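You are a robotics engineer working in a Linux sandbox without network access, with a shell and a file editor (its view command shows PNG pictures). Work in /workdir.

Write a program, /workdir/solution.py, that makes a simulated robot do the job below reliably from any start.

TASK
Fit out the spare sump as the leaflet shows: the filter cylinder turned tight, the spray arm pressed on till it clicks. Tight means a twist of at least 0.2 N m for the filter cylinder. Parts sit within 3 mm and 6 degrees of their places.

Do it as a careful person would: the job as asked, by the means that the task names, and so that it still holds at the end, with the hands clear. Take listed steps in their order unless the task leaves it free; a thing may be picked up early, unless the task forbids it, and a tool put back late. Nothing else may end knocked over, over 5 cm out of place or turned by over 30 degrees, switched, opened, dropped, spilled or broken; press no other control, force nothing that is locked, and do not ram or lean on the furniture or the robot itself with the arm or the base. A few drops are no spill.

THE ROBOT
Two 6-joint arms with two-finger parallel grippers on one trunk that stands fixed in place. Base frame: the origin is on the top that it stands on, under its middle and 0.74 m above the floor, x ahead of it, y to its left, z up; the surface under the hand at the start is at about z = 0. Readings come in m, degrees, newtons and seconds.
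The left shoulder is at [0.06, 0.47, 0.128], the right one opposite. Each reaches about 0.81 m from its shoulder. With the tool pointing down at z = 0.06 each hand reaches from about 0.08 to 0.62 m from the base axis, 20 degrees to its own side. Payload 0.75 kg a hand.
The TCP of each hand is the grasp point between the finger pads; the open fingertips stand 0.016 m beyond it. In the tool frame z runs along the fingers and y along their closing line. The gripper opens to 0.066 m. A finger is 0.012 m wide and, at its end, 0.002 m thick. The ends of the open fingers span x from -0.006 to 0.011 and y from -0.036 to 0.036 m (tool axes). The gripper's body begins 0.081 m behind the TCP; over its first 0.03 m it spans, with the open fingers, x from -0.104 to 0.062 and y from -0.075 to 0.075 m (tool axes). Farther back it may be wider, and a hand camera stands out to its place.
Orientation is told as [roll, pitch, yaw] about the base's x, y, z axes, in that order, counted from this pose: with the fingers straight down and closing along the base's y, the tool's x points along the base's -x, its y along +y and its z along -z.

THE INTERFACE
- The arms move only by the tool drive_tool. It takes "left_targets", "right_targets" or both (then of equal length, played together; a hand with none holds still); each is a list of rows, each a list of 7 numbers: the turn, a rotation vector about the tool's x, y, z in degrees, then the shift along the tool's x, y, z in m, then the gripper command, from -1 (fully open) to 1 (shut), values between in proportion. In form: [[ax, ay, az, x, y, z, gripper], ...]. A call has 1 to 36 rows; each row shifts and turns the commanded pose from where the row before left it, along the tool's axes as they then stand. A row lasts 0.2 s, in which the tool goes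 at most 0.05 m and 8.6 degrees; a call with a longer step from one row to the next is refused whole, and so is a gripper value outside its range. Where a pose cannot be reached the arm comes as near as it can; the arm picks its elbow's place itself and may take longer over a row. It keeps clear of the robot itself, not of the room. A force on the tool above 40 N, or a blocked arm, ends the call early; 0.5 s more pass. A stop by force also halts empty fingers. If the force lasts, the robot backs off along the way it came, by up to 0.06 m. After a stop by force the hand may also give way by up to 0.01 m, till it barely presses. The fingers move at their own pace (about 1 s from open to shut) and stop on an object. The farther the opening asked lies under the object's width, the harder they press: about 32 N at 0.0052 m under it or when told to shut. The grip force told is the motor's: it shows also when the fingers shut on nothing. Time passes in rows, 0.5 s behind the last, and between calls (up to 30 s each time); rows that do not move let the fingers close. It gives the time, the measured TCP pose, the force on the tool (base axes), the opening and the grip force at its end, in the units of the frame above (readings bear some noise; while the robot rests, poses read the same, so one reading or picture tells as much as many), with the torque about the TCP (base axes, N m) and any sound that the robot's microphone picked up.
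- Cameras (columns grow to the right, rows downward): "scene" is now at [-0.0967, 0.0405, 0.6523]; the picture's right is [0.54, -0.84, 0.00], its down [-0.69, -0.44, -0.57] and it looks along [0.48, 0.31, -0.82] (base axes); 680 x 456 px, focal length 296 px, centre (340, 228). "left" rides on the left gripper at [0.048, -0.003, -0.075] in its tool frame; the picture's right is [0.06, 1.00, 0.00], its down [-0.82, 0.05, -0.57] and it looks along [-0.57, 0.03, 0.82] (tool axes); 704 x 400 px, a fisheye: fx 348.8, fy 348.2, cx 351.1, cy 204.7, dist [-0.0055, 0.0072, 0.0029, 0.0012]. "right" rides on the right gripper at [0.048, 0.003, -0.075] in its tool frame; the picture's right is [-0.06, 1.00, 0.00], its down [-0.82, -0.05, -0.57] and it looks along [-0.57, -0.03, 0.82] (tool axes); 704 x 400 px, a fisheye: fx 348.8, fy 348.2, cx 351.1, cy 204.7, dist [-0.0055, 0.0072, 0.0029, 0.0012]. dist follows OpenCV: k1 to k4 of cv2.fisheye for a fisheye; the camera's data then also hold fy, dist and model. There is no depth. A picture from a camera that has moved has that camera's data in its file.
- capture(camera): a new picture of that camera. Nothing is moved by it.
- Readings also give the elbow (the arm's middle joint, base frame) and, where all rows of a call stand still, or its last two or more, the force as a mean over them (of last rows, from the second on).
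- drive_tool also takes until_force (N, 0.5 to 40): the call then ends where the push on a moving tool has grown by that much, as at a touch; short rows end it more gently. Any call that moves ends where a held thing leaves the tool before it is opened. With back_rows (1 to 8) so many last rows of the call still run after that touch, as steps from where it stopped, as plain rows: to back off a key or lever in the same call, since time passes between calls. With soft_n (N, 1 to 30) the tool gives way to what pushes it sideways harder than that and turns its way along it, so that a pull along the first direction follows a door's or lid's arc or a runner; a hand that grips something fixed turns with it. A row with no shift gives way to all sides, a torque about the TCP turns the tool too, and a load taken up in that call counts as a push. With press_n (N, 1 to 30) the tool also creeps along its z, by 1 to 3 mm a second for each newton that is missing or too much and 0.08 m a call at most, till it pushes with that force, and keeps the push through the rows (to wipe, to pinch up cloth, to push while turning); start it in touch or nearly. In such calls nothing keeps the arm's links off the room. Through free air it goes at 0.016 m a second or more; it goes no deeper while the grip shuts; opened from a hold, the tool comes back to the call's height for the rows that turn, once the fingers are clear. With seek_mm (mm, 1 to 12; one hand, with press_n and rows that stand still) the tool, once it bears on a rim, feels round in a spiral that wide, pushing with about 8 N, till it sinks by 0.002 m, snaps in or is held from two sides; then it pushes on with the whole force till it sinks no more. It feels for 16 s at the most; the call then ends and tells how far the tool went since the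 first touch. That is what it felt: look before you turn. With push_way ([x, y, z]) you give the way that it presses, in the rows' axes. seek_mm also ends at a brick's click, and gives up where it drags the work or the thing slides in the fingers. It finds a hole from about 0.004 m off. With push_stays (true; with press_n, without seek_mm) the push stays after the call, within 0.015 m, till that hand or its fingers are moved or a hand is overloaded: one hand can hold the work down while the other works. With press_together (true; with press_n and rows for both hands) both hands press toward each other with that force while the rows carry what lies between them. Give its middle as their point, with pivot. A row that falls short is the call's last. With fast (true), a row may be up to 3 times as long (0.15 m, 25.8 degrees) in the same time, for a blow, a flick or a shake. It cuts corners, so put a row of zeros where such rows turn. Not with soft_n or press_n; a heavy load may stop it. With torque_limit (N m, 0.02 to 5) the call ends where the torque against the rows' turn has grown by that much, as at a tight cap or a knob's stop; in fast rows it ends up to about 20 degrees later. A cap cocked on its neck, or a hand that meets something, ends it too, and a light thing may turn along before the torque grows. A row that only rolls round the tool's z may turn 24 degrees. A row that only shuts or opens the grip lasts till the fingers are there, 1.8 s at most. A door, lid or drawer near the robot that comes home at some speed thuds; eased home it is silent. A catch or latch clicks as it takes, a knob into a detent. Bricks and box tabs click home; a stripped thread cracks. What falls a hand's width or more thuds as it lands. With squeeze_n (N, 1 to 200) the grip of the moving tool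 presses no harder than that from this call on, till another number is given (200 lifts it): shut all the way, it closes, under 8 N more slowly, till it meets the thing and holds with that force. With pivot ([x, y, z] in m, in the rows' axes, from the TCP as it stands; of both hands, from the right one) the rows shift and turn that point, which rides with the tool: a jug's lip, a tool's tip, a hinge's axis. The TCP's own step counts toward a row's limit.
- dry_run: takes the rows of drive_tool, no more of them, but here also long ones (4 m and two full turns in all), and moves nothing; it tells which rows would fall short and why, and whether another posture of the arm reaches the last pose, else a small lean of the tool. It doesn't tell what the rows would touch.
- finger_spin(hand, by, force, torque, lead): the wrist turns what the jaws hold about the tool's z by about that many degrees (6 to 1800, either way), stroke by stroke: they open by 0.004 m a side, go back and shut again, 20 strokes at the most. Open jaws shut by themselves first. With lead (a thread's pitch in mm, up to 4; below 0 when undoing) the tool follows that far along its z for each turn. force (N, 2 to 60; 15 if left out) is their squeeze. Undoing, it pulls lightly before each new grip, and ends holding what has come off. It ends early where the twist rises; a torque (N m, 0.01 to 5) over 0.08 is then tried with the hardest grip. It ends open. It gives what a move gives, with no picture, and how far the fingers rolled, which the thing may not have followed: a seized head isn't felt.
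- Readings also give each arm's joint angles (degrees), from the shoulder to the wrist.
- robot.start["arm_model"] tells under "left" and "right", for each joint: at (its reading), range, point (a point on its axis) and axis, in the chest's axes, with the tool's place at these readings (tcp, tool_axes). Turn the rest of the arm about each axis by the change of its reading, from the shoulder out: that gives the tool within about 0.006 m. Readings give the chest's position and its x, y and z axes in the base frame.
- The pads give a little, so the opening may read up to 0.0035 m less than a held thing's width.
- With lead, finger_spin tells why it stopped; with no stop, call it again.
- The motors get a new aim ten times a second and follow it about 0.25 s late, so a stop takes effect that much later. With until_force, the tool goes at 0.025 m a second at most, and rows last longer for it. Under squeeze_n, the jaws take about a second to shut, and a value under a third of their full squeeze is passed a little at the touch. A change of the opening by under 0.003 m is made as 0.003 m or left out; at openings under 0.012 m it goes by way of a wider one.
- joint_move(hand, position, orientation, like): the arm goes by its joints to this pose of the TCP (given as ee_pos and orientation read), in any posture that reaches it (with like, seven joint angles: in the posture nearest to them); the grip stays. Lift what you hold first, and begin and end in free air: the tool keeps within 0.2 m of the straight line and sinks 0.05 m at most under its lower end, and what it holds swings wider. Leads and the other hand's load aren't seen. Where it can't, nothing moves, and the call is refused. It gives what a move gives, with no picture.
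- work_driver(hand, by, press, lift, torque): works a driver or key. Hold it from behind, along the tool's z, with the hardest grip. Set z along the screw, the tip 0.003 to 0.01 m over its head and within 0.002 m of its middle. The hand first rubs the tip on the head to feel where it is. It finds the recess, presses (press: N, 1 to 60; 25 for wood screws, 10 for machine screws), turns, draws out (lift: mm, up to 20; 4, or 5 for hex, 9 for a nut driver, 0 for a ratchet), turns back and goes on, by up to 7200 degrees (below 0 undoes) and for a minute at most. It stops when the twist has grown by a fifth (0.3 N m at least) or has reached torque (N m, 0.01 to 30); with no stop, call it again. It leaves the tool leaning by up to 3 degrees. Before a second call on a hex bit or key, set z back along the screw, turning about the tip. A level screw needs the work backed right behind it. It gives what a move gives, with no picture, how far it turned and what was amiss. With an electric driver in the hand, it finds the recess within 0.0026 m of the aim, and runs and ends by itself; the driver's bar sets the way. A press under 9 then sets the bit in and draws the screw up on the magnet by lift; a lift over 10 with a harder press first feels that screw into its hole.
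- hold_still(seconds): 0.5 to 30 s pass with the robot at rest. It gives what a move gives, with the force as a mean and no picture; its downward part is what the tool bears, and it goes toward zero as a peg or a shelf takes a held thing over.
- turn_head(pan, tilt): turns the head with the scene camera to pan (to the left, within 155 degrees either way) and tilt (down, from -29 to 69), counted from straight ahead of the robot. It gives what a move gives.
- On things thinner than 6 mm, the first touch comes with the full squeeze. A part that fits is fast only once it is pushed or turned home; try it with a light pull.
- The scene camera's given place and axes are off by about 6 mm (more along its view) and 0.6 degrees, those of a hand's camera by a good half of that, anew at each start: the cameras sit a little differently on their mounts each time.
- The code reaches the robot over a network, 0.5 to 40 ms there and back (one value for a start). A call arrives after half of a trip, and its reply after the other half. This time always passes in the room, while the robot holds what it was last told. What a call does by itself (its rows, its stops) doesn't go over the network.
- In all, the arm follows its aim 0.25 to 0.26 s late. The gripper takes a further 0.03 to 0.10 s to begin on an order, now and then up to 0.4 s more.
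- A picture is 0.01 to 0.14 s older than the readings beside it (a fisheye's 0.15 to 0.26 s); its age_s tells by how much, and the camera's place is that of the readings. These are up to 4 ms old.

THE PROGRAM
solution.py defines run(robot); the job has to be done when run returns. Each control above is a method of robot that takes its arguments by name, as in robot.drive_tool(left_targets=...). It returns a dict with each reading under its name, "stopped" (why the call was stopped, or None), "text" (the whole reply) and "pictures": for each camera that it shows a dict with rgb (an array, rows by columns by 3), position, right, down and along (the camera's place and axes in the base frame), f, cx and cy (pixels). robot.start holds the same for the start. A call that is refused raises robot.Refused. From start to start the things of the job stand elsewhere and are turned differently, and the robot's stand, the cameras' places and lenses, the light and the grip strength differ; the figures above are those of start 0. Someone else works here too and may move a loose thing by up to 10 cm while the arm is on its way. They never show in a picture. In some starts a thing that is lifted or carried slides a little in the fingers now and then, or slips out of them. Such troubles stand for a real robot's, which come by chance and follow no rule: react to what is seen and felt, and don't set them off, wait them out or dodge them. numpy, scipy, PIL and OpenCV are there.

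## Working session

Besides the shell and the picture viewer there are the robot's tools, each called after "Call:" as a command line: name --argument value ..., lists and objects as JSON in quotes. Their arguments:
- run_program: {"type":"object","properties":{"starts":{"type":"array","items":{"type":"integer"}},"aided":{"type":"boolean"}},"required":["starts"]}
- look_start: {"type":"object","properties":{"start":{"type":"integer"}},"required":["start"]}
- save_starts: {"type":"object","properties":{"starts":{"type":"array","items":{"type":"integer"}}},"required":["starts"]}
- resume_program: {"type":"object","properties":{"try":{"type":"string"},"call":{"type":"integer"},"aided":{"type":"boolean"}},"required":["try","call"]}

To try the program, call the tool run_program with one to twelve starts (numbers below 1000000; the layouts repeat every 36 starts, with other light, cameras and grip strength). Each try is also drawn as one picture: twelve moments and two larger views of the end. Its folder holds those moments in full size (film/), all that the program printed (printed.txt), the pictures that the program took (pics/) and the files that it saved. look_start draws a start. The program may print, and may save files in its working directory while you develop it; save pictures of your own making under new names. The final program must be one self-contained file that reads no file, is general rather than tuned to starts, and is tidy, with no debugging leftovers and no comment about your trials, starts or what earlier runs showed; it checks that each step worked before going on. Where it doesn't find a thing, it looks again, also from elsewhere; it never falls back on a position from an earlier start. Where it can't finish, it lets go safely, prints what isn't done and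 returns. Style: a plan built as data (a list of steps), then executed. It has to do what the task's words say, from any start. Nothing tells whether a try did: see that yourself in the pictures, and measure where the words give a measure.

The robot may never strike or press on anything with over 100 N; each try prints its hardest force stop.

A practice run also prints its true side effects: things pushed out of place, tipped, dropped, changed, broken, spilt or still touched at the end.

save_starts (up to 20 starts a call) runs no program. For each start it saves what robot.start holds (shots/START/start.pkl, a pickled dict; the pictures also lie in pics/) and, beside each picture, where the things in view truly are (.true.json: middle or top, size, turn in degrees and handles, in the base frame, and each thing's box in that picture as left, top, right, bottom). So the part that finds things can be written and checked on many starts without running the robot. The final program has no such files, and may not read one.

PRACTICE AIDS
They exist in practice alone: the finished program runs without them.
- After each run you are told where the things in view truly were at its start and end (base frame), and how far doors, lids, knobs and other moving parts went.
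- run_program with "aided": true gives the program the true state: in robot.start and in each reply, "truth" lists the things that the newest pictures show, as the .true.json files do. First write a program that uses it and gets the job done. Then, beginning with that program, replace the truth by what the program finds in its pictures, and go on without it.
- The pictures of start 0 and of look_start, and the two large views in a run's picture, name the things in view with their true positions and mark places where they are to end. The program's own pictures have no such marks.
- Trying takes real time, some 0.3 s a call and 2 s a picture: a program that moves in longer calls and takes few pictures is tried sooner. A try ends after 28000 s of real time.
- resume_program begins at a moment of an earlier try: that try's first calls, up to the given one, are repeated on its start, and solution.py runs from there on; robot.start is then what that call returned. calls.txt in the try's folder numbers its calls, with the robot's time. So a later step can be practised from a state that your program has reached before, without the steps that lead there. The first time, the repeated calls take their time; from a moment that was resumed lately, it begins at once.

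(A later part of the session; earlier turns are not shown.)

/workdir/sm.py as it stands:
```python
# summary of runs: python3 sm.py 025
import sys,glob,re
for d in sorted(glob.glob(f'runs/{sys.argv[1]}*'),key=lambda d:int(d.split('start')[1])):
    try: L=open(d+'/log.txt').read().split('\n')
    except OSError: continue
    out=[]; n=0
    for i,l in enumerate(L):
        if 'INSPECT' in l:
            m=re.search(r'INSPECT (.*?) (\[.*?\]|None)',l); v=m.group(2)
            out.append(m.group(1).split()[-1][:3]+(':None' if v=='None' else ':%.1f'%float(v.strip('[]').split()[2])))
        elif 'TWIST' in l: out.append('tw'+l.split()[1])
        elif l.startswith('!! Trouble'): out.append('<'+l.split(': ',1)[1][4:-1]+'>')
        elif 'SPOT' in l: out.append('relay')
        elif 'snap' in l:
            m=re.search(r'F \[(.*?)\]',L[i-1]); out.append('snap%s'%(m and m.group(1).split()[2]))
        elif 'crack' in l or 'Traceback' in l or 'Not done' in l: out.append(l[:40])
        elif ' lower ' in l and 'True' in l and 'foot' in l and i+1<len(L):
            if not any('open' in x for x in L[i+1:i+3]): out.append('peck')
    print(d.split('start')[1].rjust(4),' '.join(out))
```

```bash
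cd /workdir && python3 sm.py 025 && wc -l src/*.py && cat lg.sh && ls runs/025_start14 | head -20
```

```text
   5 scr:70.7 cyl:25.9 twNone tw81 tw1 cyl:23.3 bas:55.8 rin:116.7 arm:128.1 snap17.2 arm:126.6
   7 scr:72.6 <filter cylinder isn't where it was> cyl:26.2 twNone tw105 tw2 cyl:23.7 bas:54.9 rin:126.1 rin:117.1 arm:128.2 snap22.9 arm:126.8
   8 scr:72.0 scr:72.8 <filter cylinder isn't where it was> relay cyl:26.3 twNone twNone twNone twNone twNone tw10 tw0 cyl:23.6 relay bas:55.2 relay rin:117.2 arm:128.0 snap20.9 arm:126.8
  12 scr:74.1 relay cyl:26.5 twNone tw89 tw1 cyl:23.8 bas:55.3 rin:116.9 arm:128.1 snap19.7 arm:126.7
  13 relay scr:73.5 cyl:25.9 twNone tw77 tw1 cyl:23.0 bas:55.2 peck peck peck peck peck peck rin:116.5 arm:128.3 snap21.2 arm:127.1
  14 relay <thing is in the right hand's way> relay <right arm was stopped (stopped in row 2 (right hand): the arm was blocked; the commanded pose is now the measured one)> relay scr:73.1 cyl:26.0 twNone tw77 tw1 cyl:23.3 bas:54.9 <right arm was stopped (stopped in row 4 (right hand): the force on the tool passed its limit at 44 N (the readings are from after the stop); the commanded pose is now the measured one)> rin:116.7 arm:128.5 snap23.6 arm:127.1
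  15 <flat filter screen isn't where it was> scr:73.4 relay cyl:26.1 twNone tw76 tw1 cyl:23.6 bas:55.4 rin:117.0 arm:127.9 snap20.9 arm:126.9
  33 relay scr:74.3 cyl:26.3 twNone tw99 tw0 cyl:23.6 bas:55.4 rin:116.7 arm:128.1 snap20.6 arm:126.9
  139 src/a_head.py
  237 src/b_shapes.py
  176 src/c_vision.py
   65 src/d_kin.py
  255 src/e_arm.py
  146 src/f_survey.py
  195 src/g_plan.py
  391 src/h_job.py
 1604 total
#!/bin/bash
# lg.sh RUN START from_regex [n]
awk "/$3/{f=1} f" runs/$1_start$2/log.txt | grep -v "^      ->" | cut -c1-${5:-190} | head -${4:-40}
calls.txt
d000.jpg
d001.jpg
d002.jpg
d003.jpg
d004.jpg
d005.jpg
d006.jpg
d007.jpg
d008.jpg
d009.jpg
d010.jpg
d011.jpg
d012.jpg
d013.jpg
d014.jpg
d015.jpg
d016.jpg
d017.jpg
d018.jpg
```

```bash
cd /workdir && cat src/h_job.py
```

```text
# ---------------------------------------------------------------- the job

PECKS = [radius * np.array([np.cos(angle), np.sin(angle), 0])
         for radius, count in ((0.0, 2), (0.001, 5), (0.002, 7))
         for angle in np.arange(count) * 4 * np.pi / count]
THREAD_PITCH = 0.006
NOTCH = 1.5 * DEG
TURNING_HEIGHT = 0.098    # of the TCP, so that the thread can't draw the fingertips onto the screen
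TIGHT = 0.5               # N m as read, which includes the thread's and the wrist's friction
HARDEST_PRESS = 37        # N


class Job:
    """The robot's skills. The fitter is the arm nearer to the sump; the other only hands on."""

    def __init__(self, robot):
        self.robot = robot
        self.arms = [Arm(robot, side) for side in ("left", "right")]
        self.bench = Bench()
        self.planner = Planner(self.bench)
        self.fitter = None

    # ---- getting about and looking

    def travel(self, arm, goal):
        arm.follow(self.planner.route(arm, goal))

    def park(self, arm):
        """Take the hand up and aside, out of the head's view of the work."""
        outward = np.sign(arm.linkage.shoulder[1])
        goal = pose((0.26, outward * 0.54, 0.30), hand_axes(outward * 20 * DEG))
        if length(offset(arm.tool, goal)[:3]) < 0.04:
            return
        arm.opening = WIDEST
        if self.bench.clutter is None:
            arm.follow(arm.sweep([arm.linkage.posture(goal)]))
        else:
            self.travel(arm, goal)

    def look_round(self, shape):
        """Look at the bench from the head, from several sides if need be, till the shape shows."""
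        for arm in self.arms:
            self.park(arm)
        for pan, tilt in ((0, 54), (25, 60), (-25, 60)):
            self.robot.turn_head(pan=pan, tilt=tilt)
            self.robot.hold_still(seconds=0.5)
            self.bench.update(Survey(self.robot.capture(camera="scene")["pictures"]["scene"]))
            if shape in self.bench.places:
                return
        raise Trouble(f"the {shape.name} is nowhere to be seen")

    def look_down(self, point, aside):
        """Bring the fitter's camera over the point, the hand turned this far from straight out."""
        arm = self.fitter
        yaw = bearing(arm.linkage.shoulder, point) + aside
        self.travel(arm, upright(*point, yaw) @ pose((-0.04, 0, 0), TOOL_DOWN))

    def in_the_way(self, arm, shape):
        """What may hide the shape from the hand's camera."""
        held = [] if arm.load is None else [(arm.load.shape, arm.tool @ arm.load.place)]
        return [(other, place) for other, place in self.bench.things(arm.load and arm.load.shape) + held
                if other is not shape]

    def see_sump(self, view, reach=0.004, turns=UNTURNED):
        arm = self.fitter
        self.bench.found_at(SUMP, arm.sump)
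        seen = arm.locate(view, SUMP, arm.sump, reach, self.in_the_way(arm, SUMP), turns)
        self.bench.found_at(SUMP, arm.sump)
        return seen

    def get_bearings(self):
        """Find the sump, and calibrate the fitter's arm by looking at it from three sides."""
        self.bench.places.pop(SUMP, None)
        self.look_round(SUMP)
        sump = self.bench.places[SUMP]
        arm = self.fitter = min(self.arms, key=lambda arm: length(arm.linkage.shoulder - sump[:3, 3]))
        arm.sump = sump
        turns = grid(span(3 * DEG, 3 * DEG), span(3 * DEG, 3 * DEG), span(8 * DEG, 4 * DEG))
        for aside, height, reach in ((0, 0.22, 0.04), (55, 0.2, 0.015), (-55, 0.19, 0.008)):
            self.look_down(arm.sump[:3, 3] + UP * height, aside * DEG)
            if self.see_sump(arm.picture(), reach, turns) is None:
                raise Trouble("the hand's camera doesn't show the sump")
            turns = turns / 2

    # ---- taking and putting down

    def sight(self, arm, shape, reach, turns=UNTURNED):
        """Find a loose part with the hand's camera."""
        guess = self.bench.places[shape]
        place = arm.locate(arm.picture(), shape, guess, reach, self.in_the_way(arm, shape), turns)
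        if place is None:
            self.bench.missed_at(shape)
            raise Trouble(f"the {shape.name} isn't where it was")
        self.bench.found_at(shape, slid(guess, place))
        return place

    def approach(self, shape):
        """Bring a hand over the part; gives the hold and whether the part is set in with it."""
        for _ in range(4):
            expected = self.bench.places[shape]
            hold, direct = self.planner.choose_hold(shape, self.fitter, self.arms)
            for arm in self.arms:
                if arm is not hold.arm:
                    self.park(arm)
            hold.arm.opening = hold.grip.opening
            self.travel(hold.arm, backed(expected @ hold.tool, STAND_OFFS[0]))
            turns = yawings(*{SCREEN: (np.pi, 4 * DEG), BASKET: (np.pi / 2, 10 * DEG),
                              SPRAY_ARM: (8 * DEG, 2 * DEG)}.get(shape, (0, 1)))
            surprise = offset(expected, self.sight(hold.arm, shape, 0.035, turns))
            if length(surprise[:2]) < 0.025 and abs(surprise[5]) < 10 * DEG:
                return hold, direct
        raise Trouble(f"the {shape.name} is never where it is expected")

    def take(self, shape, hold):
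        """Close in on the part, looking as the hand comes nearer, then grip and lift it."""
        arm, place = hold.arm, self.bench.places[shape]
        for stand_off in STAND_OFFS[1:]:
            arm.move(backed(place @ hold.tool, stand_off))
            place = self.sight(arm, shape, 0.008)
        grasp = place @ hold.tool
        arm.settle(backed(grasp, STAND_OFFS[-1]))
        arm.move(backed(grasp, 0.01), 0.006)
        arm.move(grasp, 0.004)
        arm.settle(grasp, 0.0015)
        arm.set_opening(SHUT)
        if abs(arm.gap - hold.grip.width) > 0.004:
            arm.set_opening(hold.grip.opening)
            arm.move(backed(arm.tool, 0.06))
            self.bench.places.pop(shape)
            raise Trouble(f"the fingers didn't close on the {shape.name}")
        place = arm.locate(arm.picture(), shape, place, 0.003, self.in_the_way(arm, shape))
        seen = hold.load(shape).place if place is None else inverse(arm.tool) @ place
        centred = pose(-np.eye(3)[1] * carry(seen, hold.grip.middle)[1]) @ seen
        arm.load = Load(shape, centred, arm.gap)
        self.bench.places.pop(shape)
        foot = (arm.tool @ centred)[2, 3]
        lift = 0.05 if foot < 0.015 else PARTS[shape].clear + 0.015 - foot
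        arm.move(raised(arm.tool, max(lift, 0.03)), 0.01)

    def put_down(self, arm):
        """Stand the load on a free spot of the table and draw the hand back."""
        shape = arm.load.shape
        spot = self.planner.free_spot(arm, arm.load, self.fitter)
        self.travel(arm, raised(spot, 0.04) @ inverse(arm.load.place))
        self.watch_load(arm, arm.picture())
        tool = spot @ inverse(arm.load.place)
        arm.move(raised(tool, 0.014), 0.008)
        if not arm.lower(tool, tool[2, 3] - 0.015, 0.003, 0.002):
            raise Trouble(f"the {shape.name} doesn't come to stand")
        arm.move(raised(arm.tool, 0.002), 0.002)
        place = arm.release()
        self.bench.places[shape] = upright(*place[:2, 3], 0, yaw_of(place))
        arm.move(backed(arm.tool, 0.07), 0.01)

    def fetch(self, shape):
        """Get the part into the fitter's hand, by way of a free spot if it lies awkwardly."""
        if shape not in self.bench.places:
            self.look_round(shape)
        for _ in range(3):
            hold, direct = self.approach(shape)
            self.take(shape, hold)
            if direct:
                return
            self.put_down(hold.arm)
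        raise Trouble(f"the {shape.name} can't be taken as it must be held")

    # ---- fitting

    def watch_load(self, arm, view):
        """Take up a slide of the load in the fingers."""
        seen = arm.measure_load(view, self.in_the_way(arm, arm.load.shape))
        if seen is not None:
            slide = offset(arm.load.place, seen)
            arm.load.place = nudged(arm.load.place, slide * (0.3 if length(slide[:3]) < 0.001 else 1.0))

    def set_in(self):
        """Lower the held part into its seat, feeling round for the way in if it catches."""
        arm, part = self.fitter, PARTS[self.fitter.load.shape]
        self.bench.found_at(SUMP, arm.sump)
        seat = part.seat @ upright(0, 0, 0, self.planner.seating(arm, arm.load)[0])
        sump = arm.sump

        def tool_at(height, aside=0.0):
            """The hand's pose that holds the part's foot this high over the sump's foot."""
            return pose(aside) @ raised(sump @ seat, height - seat[2, 3]) @ inverse(arm.load.place)

        def look():
            view = arm.picture()
            self.watch_load(arm, view)
            seen = self.see_sump(view)
            return arm.sump if seen is None else seen

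        self.travel(arm, tool_at(part.clear + 0.025))
        sump = look()
        arm.move(tool_at(part.clear + 0.01), 0.006)
        if part.clear > part.mouth + 0.01:
            sump = look()
            arm.settle(tool_at(part.clear + 0.006), 0.001)
            if arm.lower(tool_at(part.mouth), tool_at(part.mouth + 0.01)[2, 3], 0.006):
                raise Trouble(f"the {part.shape.name} catches on the spindle")
        for aside in PECKS:
            sump = look()
            arm.settle(tool_at(part.mouth + 0.006, aside))
            above = arm.aim
            if not arm.lower(tool_at(part.mouth, aside), tool_at(part.mouth - 0.004)[2, 3], 0.0025):
                arm.lower(tool_at(part.mouth, aside), tool_at(seat[2, 3] - 0.008)[2, 3], leeway=0.0015)
            if arm.tool[2, 3] < tool_at(seat[2, 3] + part.play)[2, 3]:
                arm.move(raised(arm.tool, 0.0015), 0.002)
                return
            arm.go_back(raised(above, 0.003))
        raise Trouble(f"the {part.shape.name} doesn't go in")

    def inspect(self, shape):
        """Where a part that was set in stands, in the sump's frame; None if it doesn't show."""
        arm = self.fitter
        view = arm.picture()
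        sump = self.see_sump(view)
        sump = arm.sump if sump is None else sump
        expected = sump @ inverse(arm.sump) @ self.bench.places[shape]
        others = self.in_the_way(arm, shape)
        leans = grid(span(8 * DEG, 8 * DEG), span(8 * DEG, 8 * DEG), [0.0])
        rivals = view.search(shape, expected, 0.006, 0.018, leans, others)
        doubt = spread(0.002, 0.002, 0.005, 3 * DEG, 3 * DEG, 5 * DEG)
        seen = view.confirm(shape, expected, rivals, doubt, others)
        return None if seen is None else inverse(sump) @ seen

    def sits(self, shape, highest):
        """Whether a part is seen in its seat, at most this much too high; and where it was seen."""
        arm, seat = self.fitter, PARTS[shape].seat
        seen = None
        for aside in (None, 50 * DEG, -50 * DEG):
            if aside is not None:
                self.look_down(carry(arm.sump @ seat, UP * (shape.height + 0.08)), aside)
            found = self.inspect(shape)
            if found is not None:
                seen, miss = arm.sump @ found, found[:3, 3] - seat[:3, 3]
                if length(miss[:2]) < 0.0025 and miss[2] < highest and lean_of(found) < 4 * DEG:
                    return True, seen
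        return False, seen

    def fit(self, shape):
        """Fetch a part, set it in, let go and see that it sits."""
        arm, part = self.fitter, PARTS[shape]
        if shape not in self.bench.fitted:
            self.fetch(shape)
            arm.heard_click = False
            self.set_in()
            yaw = yaw_of(inverse(arm.sump) @ arm.release())
            self.bench.places[shape] = arm.sump @ part.seat @ upright(0, 0, 0, yaw)
            self.bench.fitted.append(shape)
            arm.move(backed(arm.tool, 0.065), 0.008)
        arm.opening = WIDEST
        sits, seen = self.sits(shape, part.play)
        if not sits:
            self.bench.fitted.remove(shape)
            self.bench.places.pop(shape)
            if seen is not None:
                self.bench.places[shape] = seen
            raise Trouble(f"the {shape.name} doesn't sit in its place")

    def twist(self, most):
        """Grip the cylinder and turn it clockwise; gives the turn after which it stops, or None."""
        arm = self.fitter
        arm.set_opening(SHUT)
        if abs(arm.gap - PARTS[CYLINDER].grips[0].width) > 0.004:
            raise Trouble("the fingers didn't close on the filter cylinder")
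        start = arm.tool
        notch = pose((0, 0, THREAD_PITCH * NOTCH / (2 * np.pi)), turn(UP * NOTCH))
        arm.drive([pose((0, 0, 0.002))] + [notch] * int(most / NOTCH), torque_limit=0.25)
        for _ in range(20 if arm.reply["stopped"] else 0):
            if arm.torque[2] < TIGHT:
                arm.drive([notch])
        turned = length(offset(start, arm.tool)[3:]) if arm.torque[2] >= TIGHT else None
        arm.drive([inverse(notch)] * (turned is not None))
        arm.set_opening(WIDEST)
        return turned

    def tighten(self):
        """Turn the cylinder, stroke by stroke, until even a fresh grip can't turn it further."""
        arm = self.fitter
        above_bore = upright(BORE_X, 0, TURNING_HEIGHT)
        yaws = self.planner.stroke(arm, arm.sump @ above_bore)
        grip = above_bore @ pose(axes=hand_axes(yaws[0])) @ pose((-0.001, 0, 0))
        arm.opening = WIDEST
        self.travel(arm, raised(arm.sump @ grip, 0.04))
        seen = self.see_sump(arm.picture())
        tool = (arm.sump if seen is None else seen) @ grip
        arm.move(raised(tool, 0.015), 0.008)
        arm.settle(raised(tool, 0.015), 0.0012)
        for _ in range(8):
            arm.move(tool, 0.005 if arm.tool[2, 3] > tool[2, 3] + 0.01 else 0.02)
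            arm.settle(tool, 0.0012)
            turned = self.twist((len(yaws) - 1) * 15 * DEG)
            if turned is not None and turned < 8 * DEG:
                arm.move(raised(arm.tool, 0.06), 0.008)
                if self.sits(CYLINDER, 0.001)[0]:
                    return
                raise Trouble("the filter cylinder stops before it is down")
        raise Trouble("the filter cylinder doesn't get tight")

    def press_home(self):
        """Press on the spray arm's hub with shut fingers until it clicks."""
        arm = self.fitter
        top = self.bench.places[SPRAY_ARM] @ pose((0, 0, 0.026))
        tools = [top @ pose(axes=hand_axes(yaw)) @ pose((-0.0035, 0, -0.016)) for yaw in ALL_ROUND]
        tool = min(tools, key=lambda tool: self.planner.cost(arm, [tool], SHUT, SPRAY_ARM)
                   + 0.1 * length(offset(arm.tool, tool)[3:]))
        arm.opening = SHUT
        self.travel(arm, raised(tool, 0.03))
        arm.settle(raised(tool, 0.008))
        arm.lower(tool, tool[2, 3] - 0.015, 0.003)
        for _ in range(25):
            if not arm.heard_click and length(arm.force) < HARDEST_PRESS:
                arm.move(raised(arm.tool, -0.002), 0.001)
        arm.move(raised(arm.tool, 0.05), 0.008)
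        arm.set_opening(WIDEST)
        if not arm.heard_click:
            raise Trouble("no click was heard")
        if not self.sits(SPRAY_ARM, 0.002)[0]:
            raise Trouble("the spray arm doesn't sit in its place")

    def clear_hands(self):
        for arm in self.arms:
            self.park(arm)

    def recover(self):
        """After a trouble: lift the hands off the work and put down what they hold."""
        for arm in self.arms:
            if arm.load is not None:
                foot = (arm.tool @ arm.load.place)[2, 3]
                arm.move(raised(arm.tool, max(0.0, SPINDLE_TOP + 0.015 - foot)), 0.008)
                self.put_down(arm)
            elif arm.tool[2, 3] < 0.2:
                arm.set_opening(min(WIDEST, arm.gap + 0.012))
                arm.move(raised(arm.tool, min(0.06, 0.21 - arm.tool[2, 3])), 0.008)

    def give_up(self):
        """Let go of anything still held, as low as it goes, and take the hands clear."""
        for arm in self.arms:
            if arm.load is not None:
                with suppress(Trouble, self.robot.Refused):
                    arm.lower(arm.tool, 0.01)
                with suppress(Trouble, self.robot.Refused):
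                    arm.release()
                    arm.move(raised(arm.tool, 0.06), 0.008)
            with suppress(Trouble, self.robot.Refused):
                self.park(arm)


@dataclass
class Step:
    what: str
    skill: Callable
    arguments: tuple = ()


PLAN = [
    Step("find the sump", Job.get_bearings),
    Step("lay the flat filter screen into the sump", Job.fit, (SCREEN,)),
    Step("set the filter cylinder into the bore", Job.fit, (CYLINDER,)),
    Step("turn the filter cylinder tight", Job.tighten),
    Step("set the strainer basket into the cylinder", Job.fit, (BASKET,)),
    Step("put the bearing ring over the spindle", Job.fit, (RING,)),
    Step("put the spray arm on the spindle", Job.fit, (SPRAY_ARM,)),
    Step("press the spray arm on till it clicks", Job.press_home),
    Step("take the hands clear", Job.clear_hands),
]
ATTEMPTS = 7


def carry_out(job, step):
    """Try a step until it works; False if it never does."""
    for attempt in range(ATTEMPTS):
        try:
            if attempt:
                job.recover()
            step.skill(job, *step.arguments)
            return True
        except (Trouble, job.robot.Refused) as trouble:
            print(f"Trouble as I try to {step.what}: {trouble}.")
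    return False


def run(robot):
    job = Job(robot)
    for number, step in enumerate(PLAN):
        if not carry_out(job, step):
            job.give_up()
            print("Not done: " + "; ".join(rest.what for rest in PLAN[number:]) + ".")
            return
    print("The sump is fitted out.")
```

```bash
cd /workdir && cat src/e_arm.py src/d_kin.py
```

```text
# ---------------------------------------------------------------- moving an arm

WIDEST = 0.066
SHUT = 0.0
JITTER = np.array([0.05, 0.05, 0.08, 0.1, 0.1, 0.2]) * DEG
SLACK_DOUBT = np.array([1.2, 1.2, 1.2, 2.5, 2.0, 2.0]) * DEG
MODEL_DOUBT = spread(*[0.0013] * 3, *[0.4 * DEG] * 3)
PAD_MIDDLE = (0.003, 0, 0.008)
STRAINED = 22.0
TOUCH = 4.5    # newtons beyond the joints' friction


@dataclass
class Load:
    """What the fingers hold."""
    shape: Shape
    place: np.ndarray    # in the tool frame
    width: float


class Arm:
    """One arm with its gripper and camera. Poses are true ones, as well as they are known.

    The joints stand off their readings by a slack. It is estimated, together with the sump's
    place as this arm sees it, by a Kalman filter that every fitted picture feeds.
    """

    def __init__(self, robot, side):
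        self.robot, self.side = robot, side
        self.linkage = Linkage(robot.start, side)
        self.slack = np.zeros(6)
        self.sump = None
        self.doubt = spread(*SLACK_DOUBT, 0.015, 0.015, 5 * DEG)
        self.heading = np.zeros(6)
        self.opening = WIDEST
        self.load = None
        self.mounts = []
        self.drags = [1.5] * 5    # upward forces that were read on the way down through free air
        self.heard_click = False
        self.take_reading(robot.start)
        self.aim = self.told_tool    # the commanded pose

    def take_reading(self, reply):
        told = {key[len(self.side) + 1:]: value for key, value in reply.items()
                if key.startswith(self.side)}
        axes = Rotation.from_euler("xyz", told["orientation"], degrees=True).as_matrix()
        self.told_tool = pose(told["ee_pos"], axes @ TOOL_DOWN)
        joints = np.radians(told["joint angles"])[MOVING_JOINTS]
        finer = self.linkage.solve(self.told_tool, joints)
        self.told_joints = joints if finer is None else finer
        self.gap = told["finger_gap"]
        self.force, self.torque = np.array(told["ft_force"]), np.array(told["torque"])
        self.reply = reply
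        self.heard_click |= bool(re.search(r"heard:.*(snap|click)", reply["text"]))

    @property
    def joints(self):
        return self.told_joints + self.slack

    @property
    def tool(self):
        return self.linkage.forward(self.joints)[0]

    def drive(self, steps, **options):
        """Play these steps, each a pose relative to the one before."""
        grip = float(np.clip(1 - 2 * self.opening / WIDEST, -1, 1))
        rows = [[*np.degrees(turn_vector(step[:3, :3])).tolist(), *step[:3, 3].tolist(), grip]
                for step in steps]
        self.aim = reduce(np.matmul, steps, self.aim)
        for first in range(0, len(rows), 36):
            targets = {self.side + "_targets": rows[first:first + 36]}
            self.take_reading(self.robot.drive_tool(**targets, **options))
            if self.reply["stopped"]:
                self.aim, self.heading = self.told_tool, np.zeros(6)
                break
        self.check_load()
        if self.reply["stopped"] and not options:
            raise Trouble(f"the {self.side} arm was stopped ({self.reply['stopped']})")

    def check_load(self):
        if self.load is not None and self.gap < self.load.width - 0.005:
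            name, self.load = self.load.shape.name, None
            raise Trouble(f"the {name} slipped out of the fingers")

    def follow(self, path):
        """Go through these close-set postures, each joint's aim leading it by its stiction."""
        joints = self.joints
        reach = length(self.tool[:2, 3] - self.linkage.shoulder[:2])
        stiction = np.array([0.26, 0.04 + 1.2 * reach, 0.28, 0.08, 0.12, 0.24]) * DEG
        aims = []
        for ahead in (joints, *path):
            moving = abs(ahead - joints) > JITTER
            self.heading, joints = np.where(moving, np.sign(ahead - joints), self.heading), ahead
            aims.append(self.linkage.forward(joints - self.slack + self.heading * stiction)[0])
        self.drive([inverse(before) @ after for before, after in zip(aims, aims[1:])])

    def move(self, target, stride=0.02):
        """Take the tool to the target along a straight line."""
        start, path = self.tool, [self.joints]
        way = offset(start, target)
        count = max(length(way[:3]) / stride, length(way[3:]) / min(6 * DEG, 5 * stride))
        for share in np.linspace(0, 1, int(count) + 2)[1:]:
            path.append(self.linkage.solve(nudged(start, share * way), path[-1]))
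            if path[-1] is None:
                raise Trouble(f"the {self.side} arm can't reach that far")
        self.follow(path[1:])

    def sweep(self, postures):
        """Close-set postures along straight lines in joint space, from the present one on."""
        path = [self.joints]
        for goal in postures:
            slope = self.linkage.forward((path[-1] + goal) / 2)[1] * (goal - path[-1])
            count = max(length(slope[:3].sum(1)) / 0.025, length(slope[3:].sum(1)) / (5.5 * DEG),
                        abs(goal - path[-1]).max() / (5.5 * DEG))
            path.extend(np.linspace(path[-1], goal, int(count) + 2)[1:])
        return path[1:]

    def settle(self, target, within=0.0007):
        """Correct the hand's pose until the readings say that it has arrived."""
        for _ in range(8):
            miss = offset(self.tool, target)
            if max(length(miss[:2]), abs(miss[2]) / 2, length(miss[3:]) / 15) < within:
                return
            if length(self.force) > STRAINED:
                raise Trouble(f"something is in the {self.side} hand's way")
            self.move(target, 0.01)

    def lower(self, line, floor, step=0.004, leeway=0.0):
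        """Go down the vertical of this pose to the floor; True if the hand bears on something first.

        leeway: how far it lets itself be led off the line.
        """
        for _ in range(int((self.tool[2, 3] - floor) / step * 2) + 4):
            aside = (self.tool[:3, 3] - line[:3, 3]) * (1, 1, 0)
            target = pose(aside * min(1.0, leeway / (length(aside) + 1e-9))) @ line
            target[2, 3] = max(self.tool[2, 3] - step, floor - 0.001)
            self.move(target, 0.002)
            if self.force[2] > np.median(self.drags[-9:]) + TOUCH or length(self.force) > STRAINED:
                return True
            self.drags.append(self.force[2])
            if self.tool[2, 3] < floor:
                return False
        return True

    def go_back(self, aim):
        """Return to a pose that was commanded before, which also takes all strain off the arm."""
        way = offset(np.eye(4), inverse(self.aim) @ aim)
        count = int(max(length(way[:3]) / 0.005, length(way[3:]) / (3 * DEG))) + 1
        poses = [nudged(np.eye(4), way * share) for share in np.linspace(0, 1, count + 1)]
        before = self.joints
        self.drive([inverse(first) @ second for first, second in zip(poses, poses[1:])])
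        self.heading = np.where(abs(self.joints - before) > JITTER, np.sign(self.joints - before), 0)

    def set_opening(self, opening):
        self.opening = opening
        self.drive([np.eye(4)] * 3)

    def release(self):
        """Open the fingers just clear of what they hold; gives the pose at which it is left."""
        load, self.load = self.load, None
        place = self.tool @ load.place
        self.set_opening(min(WIDEST, load.width + 0.012))
        return place

    def room_taken(self, joints, gap, load):
        """Points on the hand, its load and the forearm at this posture, with their radii."""
        tool, _, axles = self.linkage.forward(joints)
        finger = FINGER_POINTS + (0, gap / 2, 0)
        points = [HAND_POINTS, finger, finger * (1, -1, 1)]
        if load is not None:
            points.append(carry(load.place, load.shape.corners))
        points = carry(tool, np.concatenate(points))
        forearm = np.linspace(axles[ELBOW], axles[4], 12)[4:]
        return np.r_[points, forearm], np.r_[np.zeros(len(points)), [FOREARM_RADIUS] * len(forearm)]

    def picture(self):
        """A view from the hand's camera, taken at rest."""
        self.take_reading(self.robot.hold_still(seconds=0.5))
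        self.check_load()
        view = View(self.robot.capture(camera=self.side)["pictures"][self.side])
        if self.load is None and len(self.mounts) < 4:
            self.find_mount(view)
        view.camera = self.tool @ self.mount
        for piece in FINGER_PIECES:
            for way in (1, -1):
                view.cover(carry(self.tool, (piece + (0, self.gap / 2, 0)) * (1, way, 1)), 4)
        return view

    def find_mount(self, view):
        """Note where the camera truly sits on the hand, from how it sees the open fingers."""
        fingers = finger_shape(self.gap)
        place, _ = view.search(fingers, self.told_tool, 0.012, 0.018)[0]
        fit = view.refine(fingers, place, spread(*[0.005] * 3, *[0.35 * DEG] * 3),
                          expected=self.told_tool)
        if fit.good:
            self.mounts.append(inverse(fit.pose) @ view.camera)
        elif not self.mounts:
            raise Trouble(f"the {self.side} camera doesn't show the fingers")

    @property
    def mount(self):
        first = self.mounts[0]
        return nudged(first, np.median([offset(first, mount) for mount in self.mounts], 0))

    def sighting(self, place, fixed):
        """How the seen pose of a thing depends on the filter's state, and its covariance."""
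        tool, slope, _ = self.linkage.forward(self.joints)
        lever = shifted_nudge(place[:3, 3] - tool[:3, 3])
        link = np.c_[-lever @ slope, ON_TABLE * fixed]
        doubt = link @ self.doubt @ link.T + lever @ MODEL_DOUBT @ lever.T
        if not fixed:
            doubt += ON_TABLE @ spread(0.02, 0.02, 0.3) @ ON_TABLE.T
        return link, doubt

    def learn(self, view, fit, expected, fixed):
        """Feed a fit to the filter; gives the fitted pose as the corrected arm sees it."""
        link, doubt = self.sighting(expected, fixed)
        gain = self.doubt @ link.T @ np.linalg.inv(doubt)
        left_over = np.linalg.inv(fit.information + np.linalg.inv(doubt))
        change = gain @ offset(expected, fit.pose)
        self.doubt = self.doubt - gain @ (doubt - left_over) @ gain.T
        self.slack = self.slack + change[:6]
        if self.sump is not None:
            self.sump = nudged(self.sump, ON_TABLE @ change[6:])
        seen = inverse(view.camera) @ fit.pose
        view.camera = self.tool @ self.mount
        return view.camera @ seen

    def locate(self, view, shape, guess, reach, others, turns=UNTURNED):
        """The pose of the sump or of a thing that rests on the table near the guess, or None."""
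        fixed = shape is SUMP
        blur = np.sqrt(self.sighting(guess, fixed)[1][2, 2])
        fits = []
        for start, _ in view.search(shape, guess, reach, 2 * blur * (blur > 0.003), turns, others)[:5]:
            expected = guess if fixed else slid(guess, start)
            doubt = self.sighting(expected, fixed)[1]
            fits.append((view.refine(shape, start, doubt, others, expected), expected))
        fit, expected = max(fits, key=lambda item: item[0].count)
        if not fit.good:
            return None
        place = self.learn(view, fit, expected, fixed)
        if not shape.period:
            place = place @ upright(0, 0, 0, -yaw_of(inverse(guess) @ place))
        return place

    def measure_load(self, view, others):
        """Where the load sits in the tool frame, as far as it can slide between flat pads."""
        shape, tool = self.load.shape, self.tool
        expected = tool @ self.load.place
        to_base = shifted_nudge(expected[:3, 3] - carry(tool, PAD_MIDDLE)) @ np.kron(np.eye(2), tool[:3, :3])
        doubt = to_base @ spread(0.003, 0.0005, 0.003, 0.5 * DEG, 6 * DEG, DEG) @ to_base.T
        swings = tool[:3, 1] * span(30 * DEG, 5 * DEG)[:, None]
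        rivals = view.search(shape, expected, 0.016, 0.006, swings, others)
        seen = view.confirm(shape, expected, rivals, doubt, others)
        return None if seen is None else inverse(tool) @ seen
# ---------------------------------------------------------------- the arms' geometry

MOVING_JOINTS = [0, 1, 3, 4, 5, 6]
ELBOW = 2
TOOL_DOWN = np.diag([-1.0, 1.0, -1.0])
EASY_POSTURE = np.array([0, 10, 75, 0, 95, 0]) * DEG
LONGEST_REACH = 0.597    # from the shoulder to the wrist, with the elbow still bent
WRIST_BEHIND = 0.2


def hand_axes(yaw, tilt=0.0):
    """Fingers down, turned about the vertical, then tipped forward about their closing line."""
    return turn(UP * yaw) @ TOOL_DOWN @ turn((0, -tilt, 0))


class Linkage:
    """Forward and inverse kinematics of one arm."""

    def __init__(self, start, side):
        model = start["arm_model"][side]
        chest = pose(start["chest position"], np.array(start["chest axes"]).T)
        self.home = np.radians(model["at"])[MOVING_JOINTS]
        self.limits = np.radians(model["range"])[MOVING_JOINTS]
        self.points = carry(chest, np.array(model["point"])[MOVING_JOINTS])
        self.axes = unit(np.array(model["axis"])[MOVING_JOINTS] @ chest[:3, :3].T)
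        self.tool = chest @ pose(model["tcp"], squared(np.array(model["tool_axes"]).T))
        self.shoulder = self.points[1]

    def forward(self, joints):
        """The tool's pose, its nudge for a turn of each joint, and where the joints are."""
        link, links = np.eye(4), []
        for point, turned in zip(self.points, turn(self.axes * (joints - self.home)[:, None])):
            links.append(link)
            link = link @ pose(point - turned @ point, turned)
        tool, links = link @ self.tool, np.array(links)
        axes = (links[:, :3, :3] @ self.axes[..., None])[..., 0]
        points = (links[:, :3, :3] @ self.points[..., None])[..., 0] + links[:, :3, 3]
        return tool, np.c_[np.cross(axes, tool[:3, 3] - points), axes].T, points

    def solve(self, target, joints):
        """The joint angles near the given ones that reach the target, or None."""
        for _ in range(25):
            tool, slope, _ = self.forward(joints)
            miss = offset(tool, target)
            if length(miss) < 1e-5:
                return joints
            step = slope.T @ np.linalg.solve(slope @ slope.T + 1e-5 * np.eye(6), miss)
            joints = joints + step * min(1, 0.5 / abs(step).max())
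        return None

    def posture(self, target):
        """The elbow-up joint angles that reach the target well within their ranges, or None."""
        wrist = backed(target, WRIST_BEHIND)[:3, 3]
        if length(wrist - self.shoulder) > LONGEST_REACH:
            return None
        joints = EASY_POSTURE.copy()
        joints[0] = bearing(self.shoulder, wrist) * self.axes[0, 2]
        tool, slope, _ = self.forward(joints)
        joints[5] = offset(tool, target)[3:] @ slope[3:, 5]
        joints = self.solve(target, joints)
        if joints is None:
            return None
        joints = wrapped(joints)
        spare = np.minimum(joints - self.limits[:, 0], self.limits[:, 1] - joints)
        return joints if spare.min() > 8 * DEG and joints[ELBOW] > 25 * DEG else None
```

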